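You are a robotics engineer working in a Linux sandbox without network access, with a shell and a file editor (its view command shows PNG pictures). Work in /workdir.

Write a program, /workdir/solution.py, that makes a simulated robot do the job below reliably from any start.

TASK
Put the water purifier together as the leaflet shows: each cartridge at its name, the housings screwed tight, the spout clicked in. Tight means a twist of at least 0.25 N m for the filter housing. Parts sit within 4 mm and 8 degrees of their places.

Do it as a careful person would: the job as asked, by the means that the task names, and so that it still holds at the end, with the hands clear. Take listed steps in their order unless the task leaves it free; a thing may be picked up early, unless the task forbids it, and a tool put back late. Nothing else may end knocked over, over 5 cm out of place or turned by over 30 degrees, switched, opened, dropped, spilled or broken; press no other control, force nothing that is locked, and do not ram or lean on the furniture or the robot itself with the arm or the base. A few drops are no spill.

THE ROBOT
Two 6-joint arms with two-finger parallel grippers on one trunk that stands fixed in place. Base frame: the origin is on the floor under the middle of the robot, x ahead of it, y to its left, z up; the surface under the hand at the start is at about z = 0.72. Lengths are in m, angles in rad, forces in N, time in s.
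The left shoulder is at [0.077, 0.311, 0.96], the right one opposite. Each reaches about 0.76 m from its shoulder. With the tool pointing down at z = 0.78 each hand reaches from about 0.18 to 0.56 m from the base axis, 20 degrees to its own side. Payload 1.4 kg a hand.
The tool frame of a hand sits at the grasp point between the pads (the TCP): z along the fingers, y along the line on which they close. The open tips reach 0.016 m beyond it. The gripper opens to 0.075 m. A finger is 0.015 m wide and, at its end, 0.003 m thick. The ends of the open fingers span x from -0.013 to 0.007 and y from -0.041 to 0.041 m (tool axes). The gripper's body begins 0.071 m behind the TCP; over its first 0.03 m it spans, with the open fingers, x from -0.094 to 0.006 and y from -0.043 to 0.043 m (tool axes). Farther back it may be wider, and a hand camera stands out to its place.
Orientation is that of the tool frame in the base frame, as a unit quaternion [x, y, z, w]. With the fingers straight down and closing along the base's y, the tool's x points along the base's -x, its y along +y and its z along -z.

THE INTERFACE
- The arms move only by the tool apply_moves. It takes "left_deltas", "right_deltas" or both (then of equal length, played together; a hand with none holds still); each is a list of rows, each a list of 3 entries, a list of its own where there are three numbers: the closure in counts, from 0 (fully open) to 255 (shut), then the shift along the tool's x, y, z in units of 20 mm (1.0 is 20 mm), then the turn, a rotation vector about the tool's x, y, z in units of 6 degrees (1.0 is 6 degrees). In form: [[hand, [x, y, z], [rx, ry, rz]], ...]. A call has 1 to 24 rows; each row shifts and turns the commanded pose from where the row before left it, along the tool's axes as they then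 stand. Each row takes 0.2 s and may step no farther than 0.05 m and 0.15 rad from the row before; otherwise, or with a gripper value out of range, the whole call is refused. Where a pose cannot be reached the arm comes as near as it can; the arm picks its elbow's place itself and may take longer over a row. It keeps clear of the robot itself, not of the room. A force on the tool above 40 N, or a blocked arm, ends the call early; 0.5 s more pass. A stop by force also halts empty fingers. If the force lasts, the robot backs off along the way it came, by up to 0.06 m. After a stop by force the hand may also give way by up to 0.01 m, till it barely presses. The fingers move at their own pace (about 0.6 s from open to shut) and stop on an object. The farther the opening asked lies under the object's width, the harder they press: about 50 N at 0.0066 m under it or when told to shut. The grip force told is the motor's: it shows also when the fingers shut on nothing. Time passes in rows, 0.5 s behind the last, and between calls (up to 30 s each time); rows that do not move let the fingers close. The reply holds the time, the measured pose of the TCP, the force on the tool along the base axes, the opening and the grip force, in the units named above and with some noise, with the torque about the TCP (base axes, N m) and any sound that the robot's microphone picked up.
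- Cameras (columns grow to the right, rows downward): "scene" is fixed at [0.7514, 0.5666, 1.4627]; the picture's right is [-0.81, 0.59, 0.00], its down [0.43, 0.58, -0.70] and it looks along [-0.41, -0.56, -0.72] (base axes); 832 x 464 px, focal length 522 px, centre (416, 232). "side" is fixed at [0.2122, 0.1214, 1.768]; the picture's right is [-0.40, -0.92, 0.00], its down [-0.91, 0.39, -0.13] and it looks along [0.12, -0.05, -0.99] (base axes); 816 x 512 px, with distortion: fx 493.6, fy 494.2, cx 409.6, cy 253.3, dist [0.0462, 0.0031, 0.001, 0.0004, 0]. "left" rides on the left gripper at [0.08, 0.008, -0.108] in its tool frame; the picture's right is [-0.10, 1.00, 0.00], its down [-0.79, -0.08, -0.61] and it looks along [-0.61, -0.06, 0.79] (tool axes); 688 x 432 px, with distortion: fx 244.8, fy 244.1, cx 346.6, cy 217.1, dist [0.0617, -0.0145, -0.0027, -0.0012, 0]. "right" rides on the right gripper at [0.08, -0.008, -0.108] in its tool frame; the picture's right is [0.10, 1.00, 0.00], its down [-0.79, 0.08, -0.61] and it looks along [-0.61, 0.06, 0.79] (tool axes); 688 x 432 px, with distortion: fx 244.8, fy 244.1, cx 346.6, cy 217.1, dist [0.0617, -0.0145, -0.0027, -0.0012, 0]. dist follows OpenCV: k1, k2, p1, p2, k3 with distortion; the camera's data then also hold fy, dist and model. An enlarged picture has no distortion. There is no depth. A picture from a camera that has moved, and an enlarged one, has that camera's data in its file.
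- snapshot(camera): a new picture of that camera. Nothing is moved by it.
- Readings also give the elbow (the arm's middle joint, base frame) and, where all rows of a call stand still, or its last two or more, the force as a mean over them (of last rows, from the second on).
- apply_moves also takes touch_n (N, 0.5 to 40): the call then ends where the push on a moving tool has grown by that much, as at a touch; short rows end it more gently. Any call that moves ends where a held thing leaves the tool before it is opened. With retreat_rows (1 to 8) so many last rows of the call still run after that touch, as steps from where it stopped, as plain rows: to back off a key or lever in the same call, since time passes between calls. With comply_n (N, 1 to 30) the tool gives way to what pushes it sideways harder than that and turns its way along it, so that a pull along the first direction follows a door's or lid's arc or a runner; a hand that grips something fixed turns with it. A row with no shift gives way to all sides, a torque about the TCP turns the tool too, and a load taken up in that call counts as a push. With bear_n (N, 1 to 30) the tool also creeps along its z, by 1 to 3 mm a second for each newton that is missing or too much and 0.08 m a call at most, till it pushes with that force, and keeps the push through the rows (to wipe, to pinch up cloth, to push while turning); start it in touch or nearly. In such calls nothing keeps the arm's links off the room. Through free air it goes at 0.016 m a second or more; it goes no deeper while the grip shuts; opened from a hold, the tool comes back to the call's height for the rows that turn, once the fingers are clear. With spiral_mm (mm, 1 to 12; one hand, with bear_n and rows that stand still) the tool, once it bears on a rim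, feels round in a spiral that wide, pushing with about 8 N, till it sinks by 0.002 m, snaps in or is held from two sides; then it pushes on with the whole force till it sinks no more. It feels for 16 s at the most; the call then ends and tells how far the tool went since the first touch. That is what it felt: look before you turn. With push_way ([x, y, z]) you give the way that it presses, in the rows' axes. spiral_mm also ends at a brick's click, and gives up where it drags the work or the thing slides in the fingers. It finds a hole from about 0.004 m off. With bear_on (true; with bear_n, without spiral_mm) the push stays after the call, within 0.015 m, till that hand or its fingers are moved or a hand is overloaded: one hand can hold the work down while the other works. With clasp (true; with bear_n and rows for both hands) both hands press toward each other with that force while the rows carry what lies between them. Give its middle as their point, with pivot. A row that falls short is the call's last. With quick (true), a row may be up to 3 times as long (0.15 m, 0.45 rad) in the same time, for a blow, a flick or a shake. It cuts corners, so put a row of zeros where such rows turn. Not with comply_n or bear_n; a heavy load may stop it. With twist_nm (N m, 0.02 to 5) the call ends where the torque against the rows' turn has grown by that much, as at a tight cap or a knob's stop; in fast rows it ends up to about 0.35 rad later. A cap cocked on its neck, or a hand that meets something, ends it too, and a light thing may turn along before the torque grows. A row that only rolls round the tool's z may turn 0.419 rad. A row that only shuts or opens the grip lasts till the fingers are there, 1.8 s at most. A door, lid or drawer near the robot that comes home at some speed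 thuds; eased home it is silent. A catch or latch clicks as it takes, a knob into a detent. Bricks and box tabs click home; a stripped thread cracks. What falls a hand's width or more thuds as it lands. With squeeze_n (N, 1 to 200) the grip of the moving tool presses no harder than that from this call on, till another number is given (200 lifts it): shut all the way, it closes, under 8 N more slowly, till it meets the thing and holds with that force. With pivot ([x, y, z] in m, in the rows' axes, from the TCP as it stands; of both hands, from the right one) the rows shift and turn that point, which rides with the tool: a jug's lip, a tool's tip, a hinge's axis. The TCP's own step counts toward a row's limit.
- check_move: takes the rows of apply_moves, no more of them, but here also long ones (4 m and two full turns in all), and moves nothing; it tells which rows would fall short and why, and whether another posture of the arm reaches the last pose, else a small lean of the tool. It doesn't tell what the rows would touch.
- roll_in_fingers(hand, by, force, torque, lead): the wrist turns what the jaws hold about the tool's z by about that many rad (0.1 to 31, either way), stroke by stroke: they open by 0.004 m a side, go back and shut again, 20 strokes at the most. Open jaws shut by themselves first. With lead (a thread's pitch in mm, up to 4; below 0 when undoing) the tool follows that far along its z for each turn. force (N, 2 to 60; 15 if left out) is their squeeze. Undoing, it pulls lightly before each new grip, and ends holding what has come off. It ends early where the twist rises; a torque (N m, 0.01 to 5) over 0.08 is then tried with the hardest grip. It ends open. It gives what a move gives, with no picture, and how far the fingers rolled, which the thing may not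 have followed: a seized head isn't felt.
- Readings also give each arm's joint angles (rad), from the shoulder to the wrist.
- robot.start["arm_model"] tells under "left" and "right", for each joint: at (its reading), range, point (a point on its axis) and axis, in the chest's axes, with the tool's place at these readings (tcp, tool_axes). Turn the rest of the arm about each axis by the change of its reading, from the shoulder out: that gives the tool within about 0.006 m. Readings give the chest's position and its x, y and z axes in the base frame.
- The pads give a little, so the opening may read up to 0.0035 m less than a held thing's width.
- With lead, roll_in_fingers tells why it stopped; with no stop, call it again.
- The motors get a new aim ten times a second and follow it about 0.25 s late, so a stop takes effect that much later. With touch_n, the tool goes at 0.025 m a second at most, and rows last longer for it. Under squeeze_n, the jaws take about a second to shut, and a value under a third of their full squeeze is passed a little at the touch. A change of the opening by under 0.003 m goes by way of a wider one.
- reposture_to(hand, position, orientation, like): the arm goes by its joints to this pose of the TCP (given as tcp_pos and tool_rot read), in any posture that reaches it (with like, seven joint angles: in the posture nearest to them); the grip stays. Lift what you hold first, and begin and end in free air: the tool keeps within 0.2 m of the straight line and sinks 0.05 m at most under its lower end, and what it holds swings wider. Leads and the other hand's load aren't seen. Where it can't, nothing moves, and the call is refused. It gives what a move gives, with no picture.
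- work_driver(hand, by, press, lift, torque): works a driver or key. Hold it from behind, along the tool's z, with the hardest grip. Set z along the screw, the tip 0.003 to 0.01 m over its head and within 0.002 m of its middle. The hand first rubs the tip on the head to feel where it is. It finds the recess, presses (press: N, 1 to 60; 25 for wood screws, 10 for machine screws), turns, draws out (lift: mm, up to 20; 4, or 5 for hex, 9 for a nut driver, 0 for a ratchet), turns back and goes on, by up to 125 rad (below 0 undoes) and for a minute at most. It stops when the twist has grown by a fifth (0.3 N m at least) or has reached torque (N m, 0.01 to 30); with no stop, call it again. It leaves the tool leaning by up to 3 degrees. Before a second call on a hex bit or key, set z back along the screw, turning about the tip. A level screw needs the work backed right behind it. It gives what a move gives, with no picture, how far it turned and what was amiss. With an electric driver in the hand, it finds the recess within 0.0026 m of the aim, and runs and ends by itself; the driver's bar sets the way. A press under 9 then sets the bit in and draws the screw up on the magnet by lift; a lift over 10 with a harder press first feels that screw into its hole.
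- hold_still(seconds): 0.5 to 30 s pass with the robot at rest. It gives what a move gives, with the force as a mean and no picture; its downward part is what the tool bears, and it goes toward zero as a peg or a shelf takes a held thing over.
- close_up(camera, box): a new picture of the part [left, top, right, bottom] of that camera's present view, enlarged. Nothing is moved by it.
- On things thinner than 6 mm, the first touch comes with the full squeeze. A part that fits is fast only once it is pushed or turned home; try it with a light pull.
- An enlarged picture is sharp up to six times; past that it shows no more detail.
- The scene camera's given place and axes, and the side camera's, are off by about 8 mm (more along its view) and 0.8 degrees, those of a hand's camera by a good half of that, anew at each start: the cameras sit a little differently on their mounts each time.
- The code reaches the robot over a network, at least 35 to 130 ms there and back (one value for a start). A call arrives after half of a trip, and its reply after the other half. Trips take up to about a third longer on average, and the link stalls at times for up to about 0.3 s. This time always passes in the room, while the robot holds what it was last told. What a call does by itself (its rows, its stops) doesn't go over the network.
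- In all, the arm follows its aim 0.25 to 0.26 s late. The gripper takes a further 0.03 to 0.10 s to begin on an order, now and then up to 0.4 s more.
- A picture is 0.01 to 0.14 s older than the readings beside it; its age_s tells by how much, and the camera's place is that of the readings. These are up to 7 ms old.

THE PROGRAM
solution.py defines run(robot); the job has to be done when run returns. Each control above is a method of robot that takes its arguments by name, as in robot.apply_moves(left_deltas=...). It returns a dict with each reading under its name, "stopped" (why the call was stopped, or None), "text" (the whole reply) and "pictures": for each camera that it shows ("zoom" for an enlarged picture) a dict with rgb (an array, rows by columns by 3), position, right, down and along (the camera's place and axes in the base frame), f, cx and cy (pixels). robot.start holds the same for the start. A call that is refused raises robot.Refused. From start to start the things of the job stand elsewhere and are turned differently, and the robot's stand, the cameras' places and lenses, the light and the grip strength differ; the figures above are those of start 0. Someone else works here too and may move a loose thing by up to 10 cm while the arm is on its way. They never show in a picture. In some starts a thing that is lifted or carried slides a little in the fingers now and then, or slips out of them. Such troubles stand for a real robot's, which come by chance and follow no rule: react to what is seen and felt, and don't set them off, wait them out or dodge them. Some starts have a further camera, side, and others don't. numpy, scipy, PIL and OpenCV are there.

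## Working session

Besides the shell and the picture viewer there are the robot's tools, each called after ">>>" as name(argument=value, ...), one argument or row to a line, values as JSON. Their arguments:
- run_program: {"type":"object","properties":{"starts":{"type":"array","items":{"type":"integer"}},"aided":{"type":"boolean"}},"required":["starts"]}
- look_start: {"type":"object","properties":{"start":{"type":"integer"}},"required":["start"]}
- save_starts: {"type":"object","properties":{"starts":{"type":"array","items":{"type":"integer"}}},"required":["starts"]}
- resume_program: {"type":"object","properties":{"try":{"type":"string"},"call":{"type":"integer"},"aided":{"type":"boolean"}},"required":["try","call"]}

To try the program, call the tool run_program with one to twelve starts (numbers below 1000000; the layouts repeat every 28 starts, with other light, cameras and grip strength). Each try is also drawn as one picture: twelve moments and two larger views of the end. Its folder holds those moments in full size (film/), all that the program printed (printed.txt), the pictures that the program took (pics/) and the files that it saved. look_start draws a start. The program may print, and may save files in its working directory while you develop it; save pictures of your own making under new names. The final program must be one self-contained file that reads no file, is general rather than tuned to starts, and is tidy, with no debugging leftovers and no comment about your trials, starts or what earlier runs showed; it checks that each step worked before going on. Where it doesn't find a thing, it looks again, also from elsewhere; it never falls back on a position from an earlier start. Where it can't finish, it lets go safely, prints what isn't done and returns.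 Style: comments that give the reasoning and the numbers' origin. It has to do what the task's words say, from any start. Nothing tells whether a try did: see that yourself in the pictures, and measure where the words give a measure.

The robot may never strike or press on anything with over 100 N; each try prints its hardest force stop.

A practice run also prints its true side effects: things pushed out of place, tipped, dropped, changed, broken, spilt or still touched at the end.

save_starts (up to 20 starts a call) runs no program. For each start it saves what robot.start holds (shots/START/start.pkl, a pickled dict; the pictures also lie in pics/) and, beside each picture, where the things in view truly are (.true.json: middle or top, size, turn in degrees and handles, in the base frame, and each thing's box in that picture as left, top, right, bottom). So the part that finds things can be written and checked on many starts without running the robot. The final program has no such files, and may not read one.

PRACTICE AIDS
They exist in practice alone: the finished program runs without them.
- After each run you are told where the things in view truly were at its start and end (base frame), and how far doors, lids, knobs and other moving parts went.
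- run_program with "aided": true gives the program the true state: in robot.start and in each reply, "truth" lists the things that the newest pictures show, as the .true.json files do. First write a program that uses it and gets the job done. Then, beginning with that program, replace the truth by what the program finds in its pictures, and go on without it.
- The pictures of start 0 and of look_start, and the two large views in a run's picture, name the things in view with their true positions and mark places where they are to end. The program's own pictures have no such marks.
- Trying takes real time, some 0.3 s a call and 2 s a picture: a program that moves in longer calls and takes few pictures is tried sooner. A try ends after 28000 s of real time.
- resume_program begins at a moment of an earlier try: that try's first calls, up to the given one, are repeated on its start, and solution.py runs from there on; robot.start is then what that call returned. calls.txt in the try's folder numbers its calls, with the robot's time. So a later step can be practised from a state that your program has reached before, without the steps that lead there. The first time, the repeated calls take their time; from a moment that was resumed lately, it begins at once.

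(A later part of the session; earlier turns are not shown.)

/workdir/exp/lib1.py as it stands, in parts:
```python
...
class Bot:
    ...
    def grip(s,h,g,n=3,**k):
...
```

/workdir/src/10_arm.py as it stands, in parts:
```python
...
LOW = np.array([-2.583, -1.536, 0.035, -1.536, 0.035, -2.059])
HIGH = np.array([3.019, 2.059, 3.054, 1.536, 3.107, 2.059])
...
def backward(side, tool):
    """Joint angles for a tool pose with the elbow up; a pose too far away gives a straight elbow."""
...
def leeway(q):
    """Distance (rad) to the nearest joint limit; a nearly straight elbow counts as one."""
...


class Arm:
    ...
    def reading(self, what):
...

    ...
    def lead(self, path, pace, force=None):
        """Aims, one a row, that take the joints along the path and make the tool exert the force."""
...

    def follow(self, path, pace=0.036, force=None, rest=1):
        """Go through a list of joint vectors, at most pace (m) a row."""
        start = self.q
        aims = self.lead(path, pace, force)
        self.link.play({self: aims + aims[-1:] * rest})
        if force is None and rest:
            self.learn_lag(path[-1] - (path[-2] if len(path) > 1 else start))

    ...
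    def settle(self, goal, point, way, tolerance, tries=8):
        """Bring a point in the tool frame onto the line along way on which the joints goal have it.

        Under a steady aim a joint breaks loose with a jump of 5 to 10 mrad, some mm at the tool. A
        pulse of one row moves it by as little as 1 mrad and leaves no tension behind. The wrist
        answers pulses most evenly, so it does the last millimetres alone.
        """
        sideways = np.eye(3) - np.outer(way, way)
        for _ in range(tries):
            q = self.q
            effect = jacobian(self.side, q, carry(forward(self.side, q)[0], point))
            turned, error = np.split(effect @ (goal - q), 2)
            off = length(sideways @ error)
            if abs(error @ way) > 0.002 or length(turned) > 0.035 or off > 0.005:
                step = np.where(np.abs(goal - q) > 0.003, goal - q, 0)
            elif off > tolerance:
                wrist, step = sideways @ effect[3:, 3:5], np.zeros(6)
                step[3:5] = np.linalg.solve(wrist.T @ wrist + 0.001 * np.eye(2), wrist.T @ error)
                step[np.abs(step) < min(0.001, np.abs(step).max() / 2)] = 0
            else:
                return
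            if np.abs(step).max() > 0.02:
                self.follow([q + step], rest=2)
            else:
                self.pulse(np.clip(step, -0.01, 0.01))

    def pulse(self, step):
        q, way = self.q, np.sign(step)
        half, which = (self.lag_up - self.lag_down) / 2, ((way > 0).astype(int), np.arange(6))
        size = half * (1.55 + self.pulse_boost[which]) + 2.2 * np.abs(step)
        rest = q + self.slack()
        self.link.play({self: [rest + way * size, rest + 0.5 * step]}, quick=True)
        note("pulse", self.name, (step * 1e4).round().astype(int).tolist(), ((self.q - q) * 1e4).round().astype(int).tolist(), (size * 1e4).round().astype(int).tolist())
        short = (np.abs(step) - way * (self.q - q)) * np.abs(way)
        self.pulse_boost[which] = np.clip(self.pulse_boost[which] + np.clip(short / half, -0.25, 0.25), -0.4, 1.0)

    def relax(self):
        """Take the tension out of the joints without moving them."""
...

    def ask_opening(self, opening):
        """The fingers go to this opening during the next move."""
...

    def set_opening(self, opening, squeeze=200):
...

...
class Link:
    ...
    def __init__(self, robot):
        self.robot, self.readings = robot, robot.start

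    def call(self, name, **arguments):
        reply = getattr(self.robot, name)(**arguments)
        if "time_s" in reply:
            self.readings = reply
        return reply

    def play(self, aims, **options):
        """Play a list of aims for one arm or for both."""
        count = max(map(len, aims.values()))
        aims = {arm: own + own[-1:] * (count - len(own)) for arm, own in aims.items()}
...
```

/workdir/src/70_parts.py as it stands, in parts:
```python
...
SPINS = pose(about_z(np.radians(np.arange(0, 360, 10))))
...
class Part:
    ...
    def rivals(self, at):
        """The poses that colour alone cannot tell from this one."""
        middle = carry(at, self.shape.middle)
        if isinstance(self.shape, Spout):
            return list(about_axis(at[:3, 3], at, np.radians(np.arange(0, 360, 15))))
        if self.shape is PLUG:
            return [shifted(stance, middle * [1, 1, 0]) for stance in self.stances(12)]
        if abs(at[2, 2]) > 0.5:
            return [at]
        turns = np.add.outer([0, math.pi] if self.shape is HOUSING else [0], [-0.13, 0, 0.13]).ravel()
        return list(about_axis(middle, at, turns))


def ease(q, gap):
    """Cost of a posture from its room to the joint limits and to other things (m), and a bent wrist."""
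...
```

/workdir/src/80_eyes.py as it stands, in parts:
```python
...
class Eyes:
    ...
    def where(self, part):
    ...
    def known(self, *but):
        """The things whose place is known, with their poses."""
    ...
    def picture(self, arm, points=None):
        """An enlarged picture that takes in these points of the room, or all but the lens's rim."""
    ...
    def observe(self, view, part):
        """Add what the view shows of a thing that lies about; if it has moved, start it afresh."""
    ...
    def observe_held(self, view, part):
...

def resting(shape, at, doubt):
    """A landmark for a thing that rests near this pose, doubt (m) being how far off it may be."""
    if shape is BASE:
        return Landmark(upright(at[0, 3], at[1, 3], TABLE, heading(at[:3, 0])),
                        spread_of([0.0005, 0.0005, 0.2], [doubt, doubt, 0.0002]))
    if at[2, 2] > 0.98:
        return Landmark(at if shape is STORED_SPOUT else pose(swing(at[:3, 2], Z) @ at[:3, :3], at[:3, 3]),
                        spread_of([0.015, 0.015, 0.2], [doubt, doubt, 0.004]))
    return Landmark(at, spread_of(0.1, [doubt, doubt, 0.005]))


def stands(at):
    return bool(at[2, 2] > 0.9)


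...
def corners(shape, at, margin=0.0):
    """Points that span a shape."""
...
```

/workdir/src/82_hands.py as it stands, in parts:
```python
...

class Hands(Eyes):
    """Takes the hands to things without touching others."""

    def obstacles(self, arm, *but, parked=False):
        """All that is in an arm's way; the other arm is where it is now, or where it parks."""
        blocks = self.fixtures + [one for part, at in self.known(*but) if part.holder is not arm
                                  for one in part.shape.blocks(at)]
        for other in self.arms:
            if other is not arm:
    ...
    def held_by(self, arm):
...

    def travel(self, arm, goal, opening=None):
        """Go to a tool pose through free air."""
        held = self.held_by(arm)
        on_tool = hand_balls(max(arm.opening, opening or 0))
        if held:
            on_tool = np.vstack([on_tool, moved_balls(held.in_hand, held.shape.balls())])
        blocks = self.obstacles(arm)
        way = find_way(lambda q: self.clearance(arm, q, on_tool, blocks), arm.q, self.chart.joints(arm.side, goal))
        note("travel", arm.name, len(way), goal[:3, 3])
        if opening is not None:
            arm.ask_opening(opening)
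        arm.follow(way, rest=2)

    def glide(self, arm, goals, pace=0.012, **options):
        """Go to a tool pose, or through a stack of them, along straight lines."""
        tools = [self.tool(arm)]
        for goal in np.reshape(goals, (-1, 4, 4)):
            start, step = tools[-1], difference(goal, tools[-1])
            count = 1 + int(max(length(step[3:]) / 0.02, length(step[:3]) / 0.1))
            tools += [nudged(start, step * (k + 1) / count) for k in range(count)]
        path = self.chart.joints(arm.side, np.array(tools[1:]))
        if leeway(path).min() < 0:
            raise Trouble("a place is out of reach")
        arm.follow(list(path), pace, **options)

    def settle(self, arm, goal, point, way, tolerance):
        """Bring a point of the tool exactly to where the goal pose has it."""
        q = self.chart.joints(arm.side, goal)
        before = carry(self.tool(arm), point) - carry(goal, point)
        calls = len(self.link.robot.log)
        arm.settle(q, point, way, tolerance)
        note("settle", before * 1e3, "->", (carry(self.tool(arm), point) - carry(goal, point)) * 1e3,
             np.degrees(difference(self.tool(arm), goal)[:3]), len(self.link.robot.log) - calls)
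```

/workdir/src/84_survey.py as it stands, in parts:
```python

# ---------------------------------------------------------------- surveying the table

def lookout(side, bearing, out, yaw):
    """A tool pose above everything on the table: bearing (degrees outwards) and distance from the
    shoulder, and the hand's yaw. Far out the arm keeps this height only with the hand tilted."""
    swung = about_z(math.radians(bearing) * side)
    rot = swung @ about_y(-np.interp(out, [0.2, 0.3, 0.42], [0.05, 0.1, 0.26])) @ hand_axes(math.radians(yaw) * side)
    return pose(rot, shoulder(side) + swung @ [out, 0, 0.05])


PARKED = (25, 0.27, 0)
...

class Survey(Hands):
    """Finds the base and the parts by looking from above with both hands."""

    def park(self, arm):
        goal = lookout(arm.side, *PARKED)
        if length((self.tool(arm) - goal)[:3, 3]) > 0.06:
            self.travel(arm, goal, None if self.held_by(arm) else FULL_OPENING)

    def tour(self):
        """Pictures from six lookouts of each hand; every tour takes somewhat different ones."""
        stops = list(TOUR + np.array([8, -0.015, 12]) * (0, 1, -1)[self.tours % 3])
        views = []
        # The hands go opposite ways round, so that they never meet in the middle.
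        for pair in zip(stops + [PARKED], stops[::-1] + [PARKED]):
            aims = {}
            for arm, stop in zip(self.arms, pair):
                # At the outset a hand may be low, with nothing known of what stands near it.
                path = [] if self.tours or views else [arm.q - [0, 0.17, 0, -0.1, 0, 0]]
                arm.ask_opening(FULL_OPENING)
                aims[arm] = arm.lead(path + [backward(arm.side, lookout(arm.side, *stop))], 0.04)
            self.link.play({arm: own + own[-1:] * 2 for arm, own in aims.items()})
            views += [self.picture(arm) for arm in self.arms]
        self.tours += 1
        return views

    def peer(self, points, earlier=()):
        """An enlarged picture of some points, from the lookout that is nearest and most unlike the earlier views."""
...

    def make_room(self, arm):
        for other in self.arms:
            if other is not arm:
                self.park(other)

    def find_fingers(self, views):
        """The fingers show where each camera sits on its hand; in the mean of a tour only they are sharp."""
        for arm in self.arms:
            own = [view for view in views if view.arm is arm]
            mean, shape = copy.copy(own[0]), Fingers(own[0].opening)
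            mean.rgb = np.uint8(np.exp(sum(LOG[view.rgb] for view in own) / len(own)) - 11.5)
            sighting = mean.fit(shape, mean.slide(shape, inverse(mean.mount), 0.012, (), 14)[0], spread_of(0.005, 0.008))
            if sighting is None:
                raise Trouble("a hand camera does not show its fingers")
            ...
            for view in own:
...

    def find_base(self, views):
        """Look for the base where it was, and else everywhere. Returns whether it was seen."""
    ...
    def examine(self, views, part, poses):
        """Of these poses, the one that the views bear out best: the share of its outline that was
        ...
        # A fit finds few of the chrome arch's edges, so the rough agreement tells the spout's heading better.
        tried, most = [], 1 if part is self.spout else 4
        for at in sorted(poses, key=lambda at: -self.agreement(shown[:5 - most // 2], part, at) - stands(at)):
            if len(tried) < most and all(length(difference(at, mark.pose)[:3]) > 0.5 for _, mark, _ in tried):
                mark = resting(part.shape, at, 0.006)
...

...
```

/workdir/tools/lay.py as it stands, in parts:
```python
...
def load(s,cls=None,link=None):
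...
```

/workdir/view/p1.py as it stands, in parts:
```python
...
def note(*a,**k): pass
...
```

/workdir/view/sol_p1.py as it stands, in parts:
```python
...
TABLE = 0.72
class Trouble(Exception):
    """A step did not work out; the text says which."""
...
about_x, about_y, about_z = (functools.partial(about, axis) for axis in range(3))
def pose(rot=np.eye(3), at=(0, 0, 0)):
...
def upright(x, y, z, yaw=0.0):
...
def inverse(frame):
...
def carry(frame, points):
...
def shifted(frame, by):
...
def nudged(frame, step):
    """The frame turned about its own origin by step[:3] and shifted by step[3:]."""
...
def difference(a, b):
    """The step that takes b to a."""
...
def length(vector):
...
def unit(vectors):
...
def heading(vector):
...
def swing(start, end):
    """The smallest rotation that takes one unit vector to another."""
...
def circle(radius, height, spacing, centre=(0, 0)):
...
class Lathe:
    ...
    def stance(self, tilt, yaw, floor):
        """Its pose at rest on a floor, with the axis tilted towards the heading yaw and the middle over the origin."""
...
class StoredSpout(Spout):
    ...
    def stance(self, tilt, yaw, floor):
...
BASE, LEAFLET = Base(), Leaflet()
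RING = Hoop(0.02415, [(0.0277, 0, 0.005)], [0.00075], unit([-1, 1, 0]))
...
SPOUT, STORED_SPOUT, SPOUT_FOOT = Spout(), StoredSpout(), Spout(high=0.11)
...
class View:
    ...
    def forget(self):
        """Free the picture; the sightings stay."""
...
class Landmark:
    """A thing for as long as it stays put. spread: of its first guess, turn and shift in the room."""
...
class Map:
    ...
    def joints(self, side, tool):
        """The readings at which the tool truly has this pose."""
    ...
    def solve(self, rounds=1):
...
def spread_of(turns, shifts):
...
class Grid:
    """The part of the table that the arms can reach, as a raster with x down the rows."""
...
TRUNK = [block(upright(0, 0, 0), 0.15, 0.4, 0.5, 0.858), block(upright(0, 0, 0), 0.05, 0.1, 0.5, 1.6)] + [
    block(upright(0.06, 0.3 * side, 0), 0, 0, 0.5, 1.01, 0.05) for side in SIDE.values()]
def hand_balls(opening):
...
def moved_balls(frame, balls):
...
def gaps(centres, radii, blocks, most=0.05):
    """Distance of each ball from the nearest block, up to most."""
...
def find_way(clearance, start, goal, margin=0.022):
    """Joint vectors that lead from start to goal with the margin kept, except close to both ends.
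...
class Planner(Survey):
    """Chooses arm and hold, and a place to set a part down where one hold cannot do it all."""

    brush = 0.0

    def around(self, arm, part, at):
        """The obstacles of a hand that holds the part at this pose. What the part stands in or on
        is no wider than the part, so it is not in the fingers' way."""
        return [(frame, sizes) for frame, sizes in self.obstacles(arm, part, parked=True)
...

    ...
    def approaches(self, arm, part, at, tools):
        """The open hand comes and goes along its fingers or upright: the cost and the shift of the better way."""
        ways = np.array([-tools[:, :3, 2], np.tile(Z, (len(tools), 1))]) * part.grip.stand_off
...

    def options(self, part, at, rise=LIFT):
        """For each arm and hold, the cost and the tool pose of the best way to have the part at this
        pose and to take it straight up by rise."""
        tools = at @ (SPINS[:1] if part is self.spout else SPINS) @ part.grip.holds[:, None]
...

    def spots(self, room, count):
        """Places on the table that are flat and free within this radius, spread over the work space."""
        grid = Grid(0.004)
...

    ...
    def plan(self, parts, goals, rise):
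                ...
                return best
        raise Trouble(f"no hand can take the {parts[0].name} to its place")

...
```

```bash
cd /workdir; grep -l "held thing left" runs/*/notes.txt; for r in $(grep -l "held thing left" runs/02*/notes.txt); do echo $r; grep -B8 -A2 "STOPPED" $r | cut -c1-200; done; python3 - <<'E'
import pickle
L=pickle.load(open('/workdir/runs/024_start7/log.pkl','rb'))
for l in L[216:225]:
    r=l['res']; a=l['args']; d=a.get('right_deltas')
    print(l['n'],l['name'],{k:v for k,v in a.items() if 'deltas' not in k},d and (len(d),d[0][0]),r.get('time_s'),r.get('right_opening'),r.get('right_finger_force'),r.get('right_tcp_pos'),r.get('heard'))
E
```

```text
runs/021_start8/notes.txt
runs/024_start7/notes.txt
runs/021_start8/notes.txt
112 TROUBLE carts 0 the sediment cartridge is not where it was
112 plan carbon cartridge 0.298 left 10
112 travel left 2 [0.373 0.406 0.856]
114 observe carbon cartridge (0.85 122)
114   surprise 3.5 shift [-2.2  1.2  2.3]
116 settle [-0.135  0.266  0.   ] -> [-0.135  0.266  0.   ] [0.017 0.131 0.031] 0
117 gripped 0.0345 22.4 [ 1.2 -0.9  0.5  0.3  0.4 -0.7]
118 travel left 2 [0.404 0.107 0.863]
119 STOPPED apply_moves stopped in row 8 (left hand): the held thing left the tool; the commanded pose is now the measured one
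119 TROUBLE carts 1 stopped in row 8 (left hand): the held thing left the tool; the commanded pose is now the measured one
119 wall 335 robot 283
runs/024_start7/notes.txt
213 TRUE purifier base (0.404 -0.059 0.745) -93 0 (0.72 0.77)
213 TRUE filter housing (0.418 0.039 0.821) 107 0 (0.755 0.887)
214 TRUE purifier base (0.404 -0.059 0.745) -93 0 (0.72 0.77)
214 TRUE filter housing (0.418 0.039 0.821) 107 0 (0.755 0.887)
219 regrip 0.0502
220 turn 1164 yaw -164.9 z 881.4 F [5.9 5.5 2.5] T [-0.03  0.1   0.51] lag [-10.8   3.8  -8.7  31.8  33.5  50. ] 0.0472
221 TRUE purifier base (0.404 -0.059 0.745) -93 0 (0.72 0.77)
221 TRUE filter housing (0.418 0.039 0.821) 106 0 (0.755 0.887)
222 STOPPED apply_moves stopped in row 15 (right hand): the held thing left the tool; the commanded pose is now the measured one
222 TROUBLE stopped in row 15 (right hand): the held thing left the tool; the commanded pose is now the measured one
224 wall 1499 robot 1432
216 apply_moves {'squeeze_n': 200} (2, 37) 425.1 0.0643 0.0 [0.419, 0.0352, 0.8784] None
217 apply_moves {} (24, 37) 430.6 0.0643 0.0 [0.4146, 0.0342, 0.8793] None
218 apply_moves {} (13, 37) 433.7 0.0643 0.1 [0.4134, 0.0333, 0.8821] None
219 apply_moves {'squeeze_n': 30} (2, 255) 435.3 0.0502 25.0 [0.4174, 0.0373, 0.8828] None
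220 apply_moves {} (13, 255) 438.7 0.0472 27.7 [0.4182, 0.0467, 0.8825] None
221 snapshot {'camera': 'scene'} None None None None None None
222 apply_moves {} (15, 255) 443.0 0.0029 0.1 [0.4284, 0.0657, 0.8875] None
223 apply_moves {'squeeze_n': 200} (2, 0) 444.4 0.0746 0.0 [0.4285, 0.0657, 0.8875] None
224 apply_moves {} (9, 0) 446.8 0.0746 0.0 [0.4177, 0.0352, 0.9375] None
```

```bash
cd /workdir; python3 - <<'E'
p='/workdir/src/10_arm.py'; s=open(p).read()
s=s.replace('''        sideways = np.eye(3) - np.outer(way, way)
        for _ in range(tries):
            q = self.q
''','''        sideways, goal = np.eye(3) - np.outer(way, way), goal.copy()
        for _ in range(tries):
            q = self.q
''')
s=s.replace('''                self.pulse(np.clip(step, -0.01, 0.01))
''','''                self.pulse(np.clip(step, -0.01, 0.01))
                if not step[0]:
                    # The swing joint's motor drifts within its backlash while the arm stays.
                    goal[0] += self.q[0] - q[0]
''')
s=s.replace('''    def follow(self, path, pace=0.036, force=None, rest=1):
        """Go through a list of joint vectors, at most pace (m) a row."""
        start = self.q
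        aims = self.lead(path, pace, force)
        self.link.play({self: aims + aims[-1:] * rest})
''','''    def follow(self, path, pace=0.036, force=None, rest=2, **options):
        """Go through a list of joint vectors, at most pace (m) a row."""
        start = self.q
        aims = self.lead(path, pace, force)
        self.link.play({self: aims + aims[-1:] * rest}, **options)
''').replace("self.follow([q + step], rest=2)","self.follow([q + step])")
s=s.replace('''        self.robot, self.readings = robot, robot.start
''','''        self.robot, self.readings, self.heard = robot, robot.start, ""
''').replace('''        reply = getattr(self.robot, name)(**arguments)
        if "time_s" in reply:
            self.readings = reply
''','''        try:
            reply = getattr(self.robot, name)(**arguments)
        except self.robot.Refused as refusal:
            raise Trouble(f"the robot refused {name}: {refusal}") from refusal
        if "time_s" in reply:
            self.readings = reply
        self.heard += str(reply.get("heard") or "")
''')
s=s.replace('''        note("pulse", self.name, (step * 1e4).round().astype(int).tolist(), ((self.q - q) * 1e4).round().astype(int).tolist(), (size * 1e4).round().astype(int).tolist())
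''','')
open(p,'w').write(s)

p='/workdir/src/80_eyes.py'; s=open(p).read()
old=s[s.index("def resting("):s.index("def stands(")]
new='''def resting(shape, at, doubt, floor_doubt=0.004):
    """A landmark for a thing that rests near this pose, the doubts (m) being how far off it may be."""
    if shape is BASE:
        return Landmark(upright(at[0, 3], at[1, 3], TABLE, heading(at[:3, 0])),
                        spread_of([0.0005, 0.0005, 0.2], [doubt, doubt, 0.0002]))
    if stands(at):
        return Landmark(at if shape is STORED_SPOUT else pose(swing(at[:3, 2], Z) @ at[:3, :3], at[:3, 3]),
                        spread_of([0.015, 0.015, 0.2], [doubt, doubt, floor_doubt]))
    return Landmark(at, spread_of(0.1, [doubt, doubt, floor_doubt]))


'''
s=s.replace(old,new).replace("return bool(at[2, 2] > 0.9)","return bool(at[2, 2] > 0.996)")
open(p,'w').write(s)

p='/workdir/src/70_parts.py'; s=open(p).read()
s=s.replace('''        if abs(at[2, 2]) > 0.5:
            return [at]
''','''        if self.shape is RING and middle[2] > TABLE + 0.024:
            # On a neck it may be wedged (by up to 8 degrees) or hang from the rim (16).
            return [upright(*middle[:2], TABLE + BASE.top)] + [
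                shifted(RING.stance(tilt, yaw, TABLE + BASE.top), middle * [1, 1, 0])
                for tilt in np.radians([8, 16]) for yaw in np.arange(8) * math.pi / 4]
        if abs(at[2, 2]) > 0.5:
            return [at]
''')
open(p,'w').write(s)

p='/workdir/src/84_survey.py'; s=open(p).read()
a=s.index("def lookout("); b=s.index("class Survey(")
look=s[a:b]; s=s[:a]+look[look.index("TOUR = "):]+s[b:]
s=s.replace("# ---------------------------------------------------------------- surveying the table\n\n","# ---------------------------------------------------------------- surveying the table\n\n")
s=s.replace("length(difference(at, mark.pose)[:3]) > 0.5 for","length(difference(at, mark.pose)[:3]) > unlike for")
s=s.replace("tried, most = [], 1 if part is self.spout else 4\n","tried, most = [], 1 if part is self.spout else 4\n        unlike = 0.1 if part.shape is RING else 0.5\n")
old=s[s.index("    def park(self, arm):"):s.index("    def tour(self):")]; s=s.replace(old,"")
old=s[s.index("    def make_room(self, arm):"):s.index("    def find_fingers(")]; s=s.replace(old,"")
open(p,'w').write(s)

p='/workdir/src/82_hands.py'; s=open(p).read()
s=s.replace("class Hands(Eyes):",look[:look.index("TOUR = ")]+'''# Heights above which a hand clears the parts on the table, and a carried part the boards.
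OVER_PARTS, OVER_BOARDS = TABLE + 0.16, TABLE + 0.065


class Hands(Eyes):''')
old=s[s.index("    def travel("):]
new='''    def travel(self, arm, goal, opening=None):
        """Go to a tool pose through free air: up, across, and down."""
        held = self.held_by(arm)
        on_tool = hand_balls(max(arm.opening, opening or 0))
        if held:
            on_tool = np.vstack([on_tool, moved_balls(held.in_hand, held.shape.balls())])
        clearance = functools.partial(self.clearance, arm, on_tool=on_tool, blocks=self.obstacles(arm))

        def upwards(tool):
            balls = moved_balls(tool, on_tool)
            need = (OVER_BOARDS if held else OVER_PARTS) - (balls[:, 2] - balls[:, 3]).min()
            count = 1 + max(0, round(need / 0.03)) * (length((self.tool(arm) - goal)[:3, 3]) > 0.06)
            q = self.chart.joints(arm.side, shifted(tool, np.outer(np.arange(count) * 0.03, Z)))
            gap = clearance(q)
            free = (leeway(q) > 0.05) & (gap > min(gap[0], 0.015) - 0.003)
            return list(q[:1 + np.append(free[1:], False).argmin()])

        up, down = upwards(self.tool(arm)), upwards(goal)
        if leeway(down[0]) < 0:
            raise Trouble("a place is out of reach")
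        way = up[1:] + find_way(clearance, up[-1], down[-1]) + down[-2::-1]
        note("travel", arm.name, len(up), len(way), len(down), goal[:3, 3])
        if opening is not None:
            arm.ask_opening(opening)
        arm.follow(way)

    def park(self, arm):
        goal = lookout(arm.side, *PARKED)
        if length((self.tool(arm) - goal)[:3, 3]) > 0.06:
            self.travel(arm, goal)

    def make_room(self, arm):
        for other in self.arms:
            if other is not arm:
                self.park(other)

    def glide(self, arm, goals, pace=0.012, **options):
        """Go to a tool pose, or through a stack of them, along straight lines."""
        tools = [self.tool(arm)]
        for goal in np.reshape(goals, (-1, 4, 4)):
            start, step = tools[-1], difference(goal, tools[-1])
            count = 1 + int(max(length(step[3:]) / 0.02, length(step[:3]) / 0.12))
            tools += [nudged(start, step * (k + 1) / count) for k in range(count)]
        path = self.chart.joints(arm.side, np.array(tools[1:]))
        if leeway(path).min() < min(-0.1, leeway(arm.q)) or (path < LOW).any() or (path > HIGH).any():
            raise Trouble("a place is out of reach")
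        arm.follow(list(path), pace, **options)

    def settle(self, arm, goal, point, way, tolerance):
        """Bring a point of the tool exactly to where the goal pose has it."""
        if length(difference(goal, self.tool(arm))[3:]) > 0.004:
            self.glide(arm, goal, 0.006)
        before = carry(self.tool(arm), point) - carry(goal, point)
        calls = len(self.link.robot.log)
        arm.settle(self.chart.joints(arm.side, goal), point, way, tolerance)
        note("settle", before * 1e3, "->", (carry(self.tool(arm), point) - carry(goal, point)) * 1e3,
             np.degrees(difference(self.tool(arm), goal)[:3]), len(self.link.robot.log) - calls)

    def over(self, part, place, height=0.0):
        """The tool pose that has the held part on the axis of this pose, and this high above it."""
        now = self.where(part)
        return pose(swing(now[:3, 2], place[:3, 2]) @ now[:3, :3], place[:3, 3] + Z * height) @ inverse(part.in_hand)
'''
s=s.replace(old,new); open(p,'w').write(s)
E
cat > src/86_plan.py <<'E'


# ---------------------------------------------------------------- planning

# One carry: the part is taken with the tool at take (in the part's frame), counts from then on as
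# turned, is held by its grip's hold of that number, and goes to the pose place with the tool at put.
Carry = collections.namedtuple("Carry", "cost part arm take turned hold place put to_goal")
END_OVER_END = pose(about_x(math.pi), Z * 0.1)
LIFT, SET_DOWN_COST = 0.04, 1.2


class Planner(Survey):
    """Chooses arm and hold, and a place to set a part down where one hold cannot do it all."""

    # How far (m) the fingers may brush what is next to a part.
    brush = 0.0

    def around(self, arm, part, at):
        """The obstacles of a hand that holds the part at this pose. What the part stands in or on
        is no wider than the part, so it is not in the fingers' way."""
        return [(frame, sizes) for frame, sizes in self.obstacles(arm, part, parked=True)
                if sizes[0] or length((frame - at)[:2, 3]) > 0.008]

    def strain(self, arm, part, at, tools, shifts=(0,), spare=0.008):
        """For a stack of tool poses at a part, the cost of going through these shifts of them with
        the fingers this much wider than the part."""
        on_tool, blocks = hand_balls(part.grip.width + spare), self.around(arm, part, at)
        costs = np.zeros(len(tools))
        for by in shifts:
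            alive = np.flatnonzero(np.isfinite(costs))
            if len(alive):
                q = self.chart.joints(arm.side, shifted(tools, by)[alive])
                costs[alive] = np.maximum(costs[alive], ease(q, self.clearance(arm, q, on_tool, blocks) + self.brush))
        return costs

    def approaches(self, arm, part, at, tools):
        """The open hand comes and goes along its fingers or upright: the cost and the shift of the better way."""
        ways = np.array([-tools[:, :3, 2], np.tile(Z, (len(tools), 1))]) * part.grip.stand_off
        costs = np.array([self.strain(arm, part, at, tools, (way, way / 2)) for way in ways])
        return costs.min(0), ways[(costs[1] < costs[0] - 0.1).astype(int), np.arange(len(tools))]

    def table(self, part, at, spins, shifts, spare=0.008):
        """For each arm, hold and spin of the part about its axis: the cost of holding it there and
        after these shifts, and the cost of getting there. Also the tool poses."""
        tools = at @ spins @ part.grip.holds[:, None]
        holding, coming = np.full((2, 2, *tools.shape[:2]), np.inf)
        for k, arm in enumerate(self.arms):
            alive = (leeway(backward(arm.side, tools)) > 0) & (tools[..., 2, 2] < 0.1) & (abs(tools[..., 2, 1]) < 0.7)
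            holding[k, alive] = self.strain(arm, part, at, tools[alive], shifts, spare)
            alive = np.isfinite(holding[k])
            coming[k, alive] = self.approaches(arm, part, at, tools[alive])[0]
        return holding, coming, tools

    def options(self, part, at, rise=LIFT):
        """For each arm and hold, the cost and the tool pose of the best way to have the part at this
        pose and to take it straight up by rise."""
        *costs, tools = self.table(part, at, SPINS[:1] if part is self.spout else SPINS, (0, Z * rise, Z * rise / 2))
        # Fingers that close on a slant roll a lying part away.
        costs = np.maximum(*costs) + 3 * tools[..., 2, 1] ** 2
        return costs.min(2) + part.grip.costs, tools[np.arange(len(tools)), costs.argmin(2)]

    def spots(self, room, count):
        """Places on the table that are flat and free within this radius, spread over the work space."""
        grid = Grid(0.004)
        free = self.bare.copy()
        for x, y, radius in self.vacated:
            free = np.maximum(free, radius - np.hypot(grid.x - x, grid.y - y))
        flat = (free > room) & (grid.x > 0.22) & (grid.x < 0.6) & (abs(grid.y) < 0.45)
        if not flat.any():
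            return []
        points = np.column_stack([grid.x[flat], grid.y[flat], np.full(flat.sum(), TABLE + 0.01)])
        blocks = self.fixtures + TRUNK + [one for part, at in self.known() if not part.holder
                                          for one in part.shape.blocks(at)]
        gap = gaps(points, np.zeros(len(points)), blocks, 0.1) - room
        merit = np.minimum(free[flat] - room, 0.02) + 0.3 * gap - 0.06 * np.hypot(points[:, 0] - 0.33, points[:, 1])
        merit[gap < 0.005] = -np.inf
        chosen = []
        while len(chosen) < count and merit.max() > -np.inf:
            chosen.append(points[merit.argmax()] * [1, 1, 0])
            merit[np.hypot(*(points - chosen[-1])[:, :2].T) < 0.06] = -np.inf
        return chosen

    def rests(self, part, lying):
        """Poses in which the part could be set down, each with its options."""
        if part is self.spout or lying and len(part.tilts) == 1:
            return []
        if lying:
            poses = [shifted(part.shape.stance(math.radians(part.tilts[1]), yaw, TABLE), spot)
                     for spot in self.spots(max(0.6 * part.shape.reach, 0.025), 4) for yaw in np.arange(8) * math.pi / 4]
        else:
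            poses = [upright(x, y, TABLE) for x, y, _ in self.spots(part.shape.radius + 0.008, 12)]
        return [(at, *self.options(part, at)) for at in poses]

    def starts(self, part):
        """The ways to take a part: its frame's turn, and for each arm and hold the cost and the tool's pose."""
        if part.holder:
            costs = np.full((2, len(part.grip.holds)), np.inf)
            costs[self.arms.index(part.holder), part.hold] = 0
            return [(np.eye(4), costs, np.array([part.grip.holds] * 2))]
        found = []
        for turned in (np.eye(4), END_OVER_END)[:1 + (part in self.cartridges)]:
            costs, tools = self.options(part, part.mark.pose @ turned)
            found.append((turned, costs, inverse(part.mark.pose) @ tools))
        return found

    def easiest(self, parts, goals, rise):
        kind = parts[0]
        starts = [(part, *start) for part in parts for start in self.starts(part) if np.isfinite(start[1]).any()]
        # An end is a pose, for each arm and hold the cost from there on and the tool's pose, and whether it is a goal.
        final = []
        for extra, goal in goals:
            costs, tools = self.options(kind, goal, rise)
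            final.append((goal, costs + kind.grip.fitting_costs + extra, tools, True))
        best, rests, ends = None, [], final
        for lying, good in ((None, 2.4), (False, 7), (True, 0)):
            if lying is not None:
                rests += self.rests(kind, lying) if starts else []
                for _ in range(3):
                    onward = np.min([costs for _, costs, _, _ in ends], 0) if goals else None
                    ends = final + [(at, costs + SET_DOWN_COST + ((costs + onward).min() if goals else 0), tools, False)
                                    for at, costs, tools in rests]
            for (part, turned, taking, takes), (place, putting, puts, to_goal) in itertools.product(starts, ends):
                total = taking + putting
                arm, hold = np.unravel_index(total.argmin(), total.shape)
                if total[arm, hold] < (best.cost if best else np.inf):
                    best = Carry(total[arm, hold], part, self.arms[arm], takes[arm, hold], turned, hold,
                                 place, puts[arm, hold], to_goal)
            if best and best.cost < good:
                break
        return best

    def plan(self, parts, goals=(), rise=LIFT):
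        """The first carry of the easiest way to get one of these like parts to one of the goals, which
        are pairs of an extra cost and a pose; with no goals, to any place of rest."""
        for self.brush in (0, 0.004, 0.008):
            best = self.easiest(parts, goals, rise)
            if best:
                note("PLAN", best.part.name, best.cost, best.arm.name, math.degrees(best.part.grip.leans[best.hold]),
                     best.to_goal, best.place[:3, 3], best.place[2, 2], self.brush)
                return best
        raise Trouble(f"no hand can take the {parts[0].name} to its place")
E
cat > src/87_carry.py <<'E'


# ---------------------------------------------------------------- carrying

def about_place(at, radius, *heights):
    """Points around the axis of a pose."""
    return carry(at, np.vstack([circle(radius, height, 1)[0] for height in heights]))


class Porter(Planner):
    """Picks parts up, brings them to their places and sets them down."""

    def come_near(self, arm, part, tool, spare=0.016):
        """Bring the open hand to its stand-off from a tool pose at the part; returns the shift."""
        at = self.where(part)
        way = self.approaches(arm, part, at, tool[None])[1][0]
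        if self.strain(arm, part, at, tool[None], (0, way / 2), spare + 0.004)[0] == np.inf:
            spare = 0.009
        self.make_room(arm)
        self.travel(arm, shifted(tool, way), part.grip.width + spare)
        return way

    def close_in(self, arm, tool, way):
        self.glide(arm, shifted(tool, unit(way) * 0.012))
        self.glide(arm, tool, 0.004)
        self.settle(arm, tool, np.zeros(3), unit(way), 0.001)

    def grips(self, arm, part):
        """The pads give, so the opening reads up to 0.0035 m less than the width."""
        return abs(arm.opening - part.grip.width + 0.001) < 0.0035

    def close_on(self, arm, part, squeeze):
        arm.set_opening(0, squeeze)
        note("gripped", part.name, arm.opening, arm.reading("finger_force"))
        if not self.grips(arm, part):
            arm.set_opening(part.grip.width + 0.016)
            raise Trouble(f"the fingers missed the {part.name}")

    def inspect(self, arm, part):
        """Look at a loose part from close by. Returns whether it lies as was thought."""
        before = part.mark.pose
        rivals = part.rivals(before)
        view = self.picture(arm, np.vstack([corners(part.shape, at, 0.03) for at in [before] + rivals[::4]]))
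        if len(rivals) > 1 and part is not self.spout:
            share, mark, _ = self.examine([view], part, [before] + rivals)
            if share > part.shape.plain and length(difference(mark.pose, before)[:3]) > 0.2 > mark.pose[:3, 2] @ before[:3, 2] - 0.78:
                part.mark = mark
        seen = self.observe(view, part)
        view.forget()
        if not seen:
            raise Trouble(f"the {part.name} is not where it was")
        self.chart.solve()
        return length((part.mark.pose - before)[:3, 3]) < 0.012 and length((part.mark.pose - before)[:3, 2]) < 0.2

    def pick(self, plan):
        """Grasp a part as planned and lift it, unless a close look shows that it lies otherwise."""
        arm, part = plan.arm, plan.part
        way = self.come_near(arm, part, part.mark.pose @ plan.take)
        if not self.inspect(arm, part):
            return
        at = part.mark.pose
        self.close_in(arm, at @ plan.take, way)
        self.close_on(arm, part, part.grip.squeeze)
        in_hand = inverse(self.tool(arm)) @ at @ plan.turned
        # The pads have pushed the part to the middle, and turned all but the thin ring square to them.
        pinch = Z * carry(part.grip.holds[plan.hold], part.grip.pad)[2]
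        square = np.eye(3) if part.shape is RING else swing(in_hand[:3, 2], unit(in_hand[:3, 2] * [1, 0, 1]))
        part.in_hand = pose(square @ in_hand[:3, :3], carry(in_hand, pinch) * [1, 0, 1]) @ pose(at=-pinch)
        part.holder, part.hold, part.origin, part.mark = arm, plan.hold, at, None
        if part is self.spout:
            part.shape = SPOUT_FOOT
        elif stands(at) and part.shape is not RING:
            self.vacated.append((*at[:2, 3], part.shape.radius + 0.012))
        self.glide(arm, shifted(self.tool(arm), Z * LIFT))

    def let_go(self, arm, part, at):
        """Open the hand and take it away from a part that rests at this pose."""
        arm.relax()
        arm.set_opening(part.grip.width + 0.011)
        part.holder, part.mark = None, resting(part.shape, at, 0.003)
        self.back_off(arm, part)

    def back_off(self, arm, part):
        tool = self.tool(arm)
        self.glide(arm, shifted(tool, self.approaches(arm, part, self.where(part), tool[None])[1][0]), 0.01)

    def set_down(self, arm, part, place, put):
        self.make_room(arm)
        self.travel(arm, shifted(put, Z * LIFT))
        self.look(arm, corners(part.shape, self.where(part), 0.02), [part])
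        self.glide(arm, self.over(part, place, 0.016), 0.008)
        # A board may lie under it: the soft joints make up for its 0.008 m.
        self.glide(arm, self.over(part, place, -0.003), 0.003)
        note("set down", part.name, (self.where(part) - place)[:3, 3] * 1e3, np.array(arm.reading("wrist_force")))
        self.let_go(arm, part, self.where(part))

    def base_stayed(self, arm, part):
        """Check on the base and on the held part. If the base has been moved, find it again."""
        before = self.base.mark.pose
        view = self.picture(arm)
        self.observe_held(view, part)
        found = self.find_base([view])
        view.forget()
        for _ in range(0 if found else 2):
            view = self.peer(about_place(before, 0.2, 0), [view])
            found = found or self.find_base([view])
        if not found:
            raise Trouble("the base is not where it was")
        step = difference(self.base.mark.pose, before)
        return view.arm is arm and length(step[3:]) < 0.015 and length(step[:3]) < 0.1 and not view.rgb is not None

    def fetch(self, parts, seats, rise):
        """Get one of these like parts into a hand, by rise over one of the seats, which are pairs of
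        an extra cost and a pose on the base. Returns the arm and the part."""
        for _ in range(14):
            held = [part for part in parts if part.holder]
            goals = [(extra, self.base.mark.pose @ seat) for extra, seat in seats]
            plan = self.plan(held or parts, goals, rise)
            if not held:
                self.pick(plan)
            if plan.part.holder and not plan.to_goal:
                self.set_down(plan.arm, plan.part, plan.place, plan.put)
            elif plan.part.holder:
                self.make_room(plan.arm)
                self.travel(plan.arm, shifted(plan.put, Z * rise))
                if self.base_stayed(plan.arm, plan.part):
                    return plan.arm, plan.part
        raise Trouble(f"the {parts[0].name} does not get to its place")
E
```

```text
(no output)
```

```bash
cd /workdir; ls -la src tools exp view | head -100; wc -l src/*.py; cat tools/mk.sh
```

```text
exp:
total 104
drwxr-xr-x  2 agent agent 4096 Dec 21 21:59 .
drwxr-xr-x 11 agent agent 4096 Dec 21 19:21 ..
-rw-r--r--  1 agent agent 9090 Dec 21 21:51 common.py
-rw-r--r--  1 agent agent 1083 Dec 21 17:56 e1.py
-rw-r--r--  1 agent agent 1667 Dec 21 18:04 e2.py
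-rw-r--r--  1 agent agent 1413 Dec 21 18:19 e3.py
-rw-r--r--  1 agent agent 1072 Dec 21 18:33 e4.py
-rw-r--r--  1 agent agent 1862 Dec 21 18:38 e5.py
-rw-r--r--  1 agent agent 1852 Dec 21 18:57 g5.py
-rw-r--r--  1 agent agent 3198 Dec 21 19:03 g6.py
-rw-r--r--  1 agent agent  889 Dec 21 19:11 g7.py
-rw-r--r--  1 agent agent 2414 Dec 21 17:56 lib0.py
-rw-r--r--  1 agent agent 5517 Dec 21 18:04 lib1.py
-rw-r--r--  1 agent agent  764 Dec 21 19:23 p1.py
-rw-r--r--  1 agent agent 1674 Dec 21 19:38 p2.py
-rw-r--r--  1 agent agent  862 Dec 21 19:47 p3.py
-rw-r--r--  1 agent agent  246 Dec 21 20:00 p4.py
-rw-r--r--  1 agent agent  425 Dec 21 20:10 p5.py
-rw-r--r--  1 agent agent 1499 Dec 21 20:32 p6.py
-rw-r--r--  1 agent agent 5122 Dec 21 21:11 p7.py
-rw-r--r--  1 agent agent 1057 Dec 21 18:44 s1.py
-rw-r--r--  1 agent agent  386 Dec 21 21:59 s2.py

src:
total 144
drwxr-xr-x  2 agent agent  4096 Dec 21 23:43 .
drwxr-xr-x 11 agent agent  4096 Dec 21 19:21 ..
-rw-r--r--  1 agent agent  3548 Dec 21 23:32 00_head.py
-rw-r--r--  1 agent agent 12055 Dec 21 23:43 10_arm.py
-rw-r--r--  1 agent agent 18557 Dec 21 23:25 20_shapes.py
-rw-r--r--  1 agent agent 11277 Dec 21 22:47 30_view.py
-rw-r--r--  1 agent agent  9305 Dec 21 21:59 40_map.py
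-rw-r--r--  1 agent agent  9638 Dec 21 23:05 50_find.py
-rw-r--r--  1 agent agent  5110 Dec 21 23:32 60_room.py
-rw-r--r--  1 agent agent  4752 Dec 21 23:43 70_parts.py
-rw-r--r--  1 agent agent  8597 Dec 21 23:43 80_eyes.py
-rw-r--r--  1 agent agent  5435 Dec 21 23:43 82_hands.py
-rw-r--r--  1 agent agent 11286 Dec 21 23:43 84_survey.py
-rw-r--r--  1 agent agent  8144 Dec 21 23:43 86_plan.py
-rw-r--r--  1 agent agent  6338 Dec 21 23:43 87_carry.py

tools:
total 112
drwxr-xr-x  2 agent agent 4096 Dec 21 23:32 .
drwxr-xr-x 11 agent agent 4096 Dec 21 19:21 ..
-rw-r--r--  1 agent agent 4462 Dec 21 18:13 basefit.py
-rw-r--r--  1 agent agent 1611 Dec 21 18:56 cols.py
-rw-r--r--  1 agent agent  901 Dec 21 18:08 data.py
-rw-r--r--  1 agent agent 1138 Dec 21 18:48 dev.py
-rw-r--r--  1 agent agent 2202 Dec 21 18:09 efit.py
-rw-r--r--  1 agent agent 3419 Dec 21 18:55 fing.py
-rw-r--r--  1 agent agent  571 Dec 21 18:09 g1.py
-rw-r--r--  1 agent agent 1622 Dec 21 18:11 g2.py
-rw-r--r--  1 agent agent  948 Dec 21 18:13 g3.py
-rw-r--r--  1 agent agent 2766 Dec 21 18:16 g4.py
-rw-r--r--  1 agent agent 2098 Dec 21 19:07 geo.py
-rw-r--r--  1 agent agent 3359 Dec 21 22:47 harness.py
-rw-r--r--  1 agent agent 1206 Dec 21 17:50 kin0.py
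-rw-r--r--  1 agent agent 1627 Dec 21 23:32 lay.py
-rw-r--r--  1 agent agent 1789 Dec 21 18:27 maps.py
-rwxr-xr-x  1 agent agent  126 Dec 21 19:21 mk.sh
-rw-r--r--  1 agent agent  526 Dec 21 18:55 mkcal.py
-rw-r--r--  1 agent agent  713 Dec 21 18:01 mos.py
-rw-r--r--  1 agent agent 2508 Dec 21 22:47 off.py
-rw-r--r--  1 agent agent 2468 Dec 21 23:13 replay.py
-rw-r--r--  1 agent agent 1014 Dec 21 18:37 stiff.py
-rw-r--r--  1 agent agent 2170 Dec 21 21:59 sv.py
-rw-r--r--  1 agent agent 1495 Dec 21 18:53 t_base.py
-rw-r--r--  1 agent agent  355 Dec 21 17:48 truth.py
-rw-r--r--  1 agent agent  594 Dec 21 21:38 turns.py

view:
total 107628
drwxr-xr-x  3 agent agent     4096 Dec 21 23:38 .
drwxr-xr-x 11 agent agent     4096 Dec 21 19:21 ..
-rw-r--r--  1 agent agent   221715 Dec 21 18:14 E1.pkl
-rw-r--r--  1 agent agent   292775 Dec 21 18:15 E2.pkl
-rw-r--r--  1 agent agent 12461078 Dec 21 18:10 V.pkl
-rw-r--r--  1 agent agent 35468318 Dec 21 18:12 V2.pkl
-rw-r--r--  1 agent agent  1549698 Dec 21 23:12 a.png
-rw-r--r--  1 agent agent      258 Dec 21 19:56 a.py
-rw-r--r--  1 agent agent  1492034 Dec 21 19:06 b.png
-rw-r--r--  1 agent agent     2799 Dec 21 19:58 b2.py
-rw-r--r--  1 agent agent    33326 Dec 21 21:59 bare_011_start0.png
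-rw-r--r--  1 agent agent    20590 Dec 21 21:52 bare_011_start1.png
-rw-r--r--  1 agent agent    31124 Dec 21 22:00 bare_011_start10.png
-rw-r--r--  1 agent agent    24653 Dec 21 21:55 bare_011_start11.png
-rw-r--r--  1 agent agent    31385 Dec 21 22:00 bare_011_start2.png
-rw-r--r--  1 agent agent    15943 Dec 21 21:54 bare_011_start3.png
-rw-r--r--  1 agent agent    28422 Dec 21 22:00 bare_011_start4.png
-rw-r--r--  1 agent agent    22083 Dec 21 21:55 bare_011_start5.png
-rw-r--r--  1 agent agent    28196 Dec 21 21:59 bare_011_start6.png
-rw-r--r--  1 agent agent    27002 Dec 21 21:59 bare_011_start7.png
-rw-r--r--  1 agent agent    23211 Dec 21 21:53 bare_011_start8.png
-rw-r--r--  1 agent agent    20835 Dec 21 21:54 bare_011_start9.png
-rw-r--r--  1 agent agent     1228 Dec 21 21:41 bl.py
-rw-r--r--  1 agent agent     1671 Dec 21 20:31 c2.py
-rw-r--r--  1 agent agent  3621350 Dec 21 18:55 cal_011_start0.pkl
   121 src/00_head.py
   257 src/10_arm.py
   365 src/20_shapes.py
   194 src/30_view.py
   175 src/40_map.py
   168 src/50_find.py
    97 src/60_room.py
    80 src/70_parts.py
   162 src/80_eyes.py
   102 src/82_hands.py
   196 src/84_survey.py
   141 src/86_plan.py
   128 src/87_carry.py
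  2186 total
#!/bin/sh
cd /workdir; cat src/*.py tools/harness.py exp/common.py exp/$1.py > solution.py; python3 -m py_compile solution.py
```

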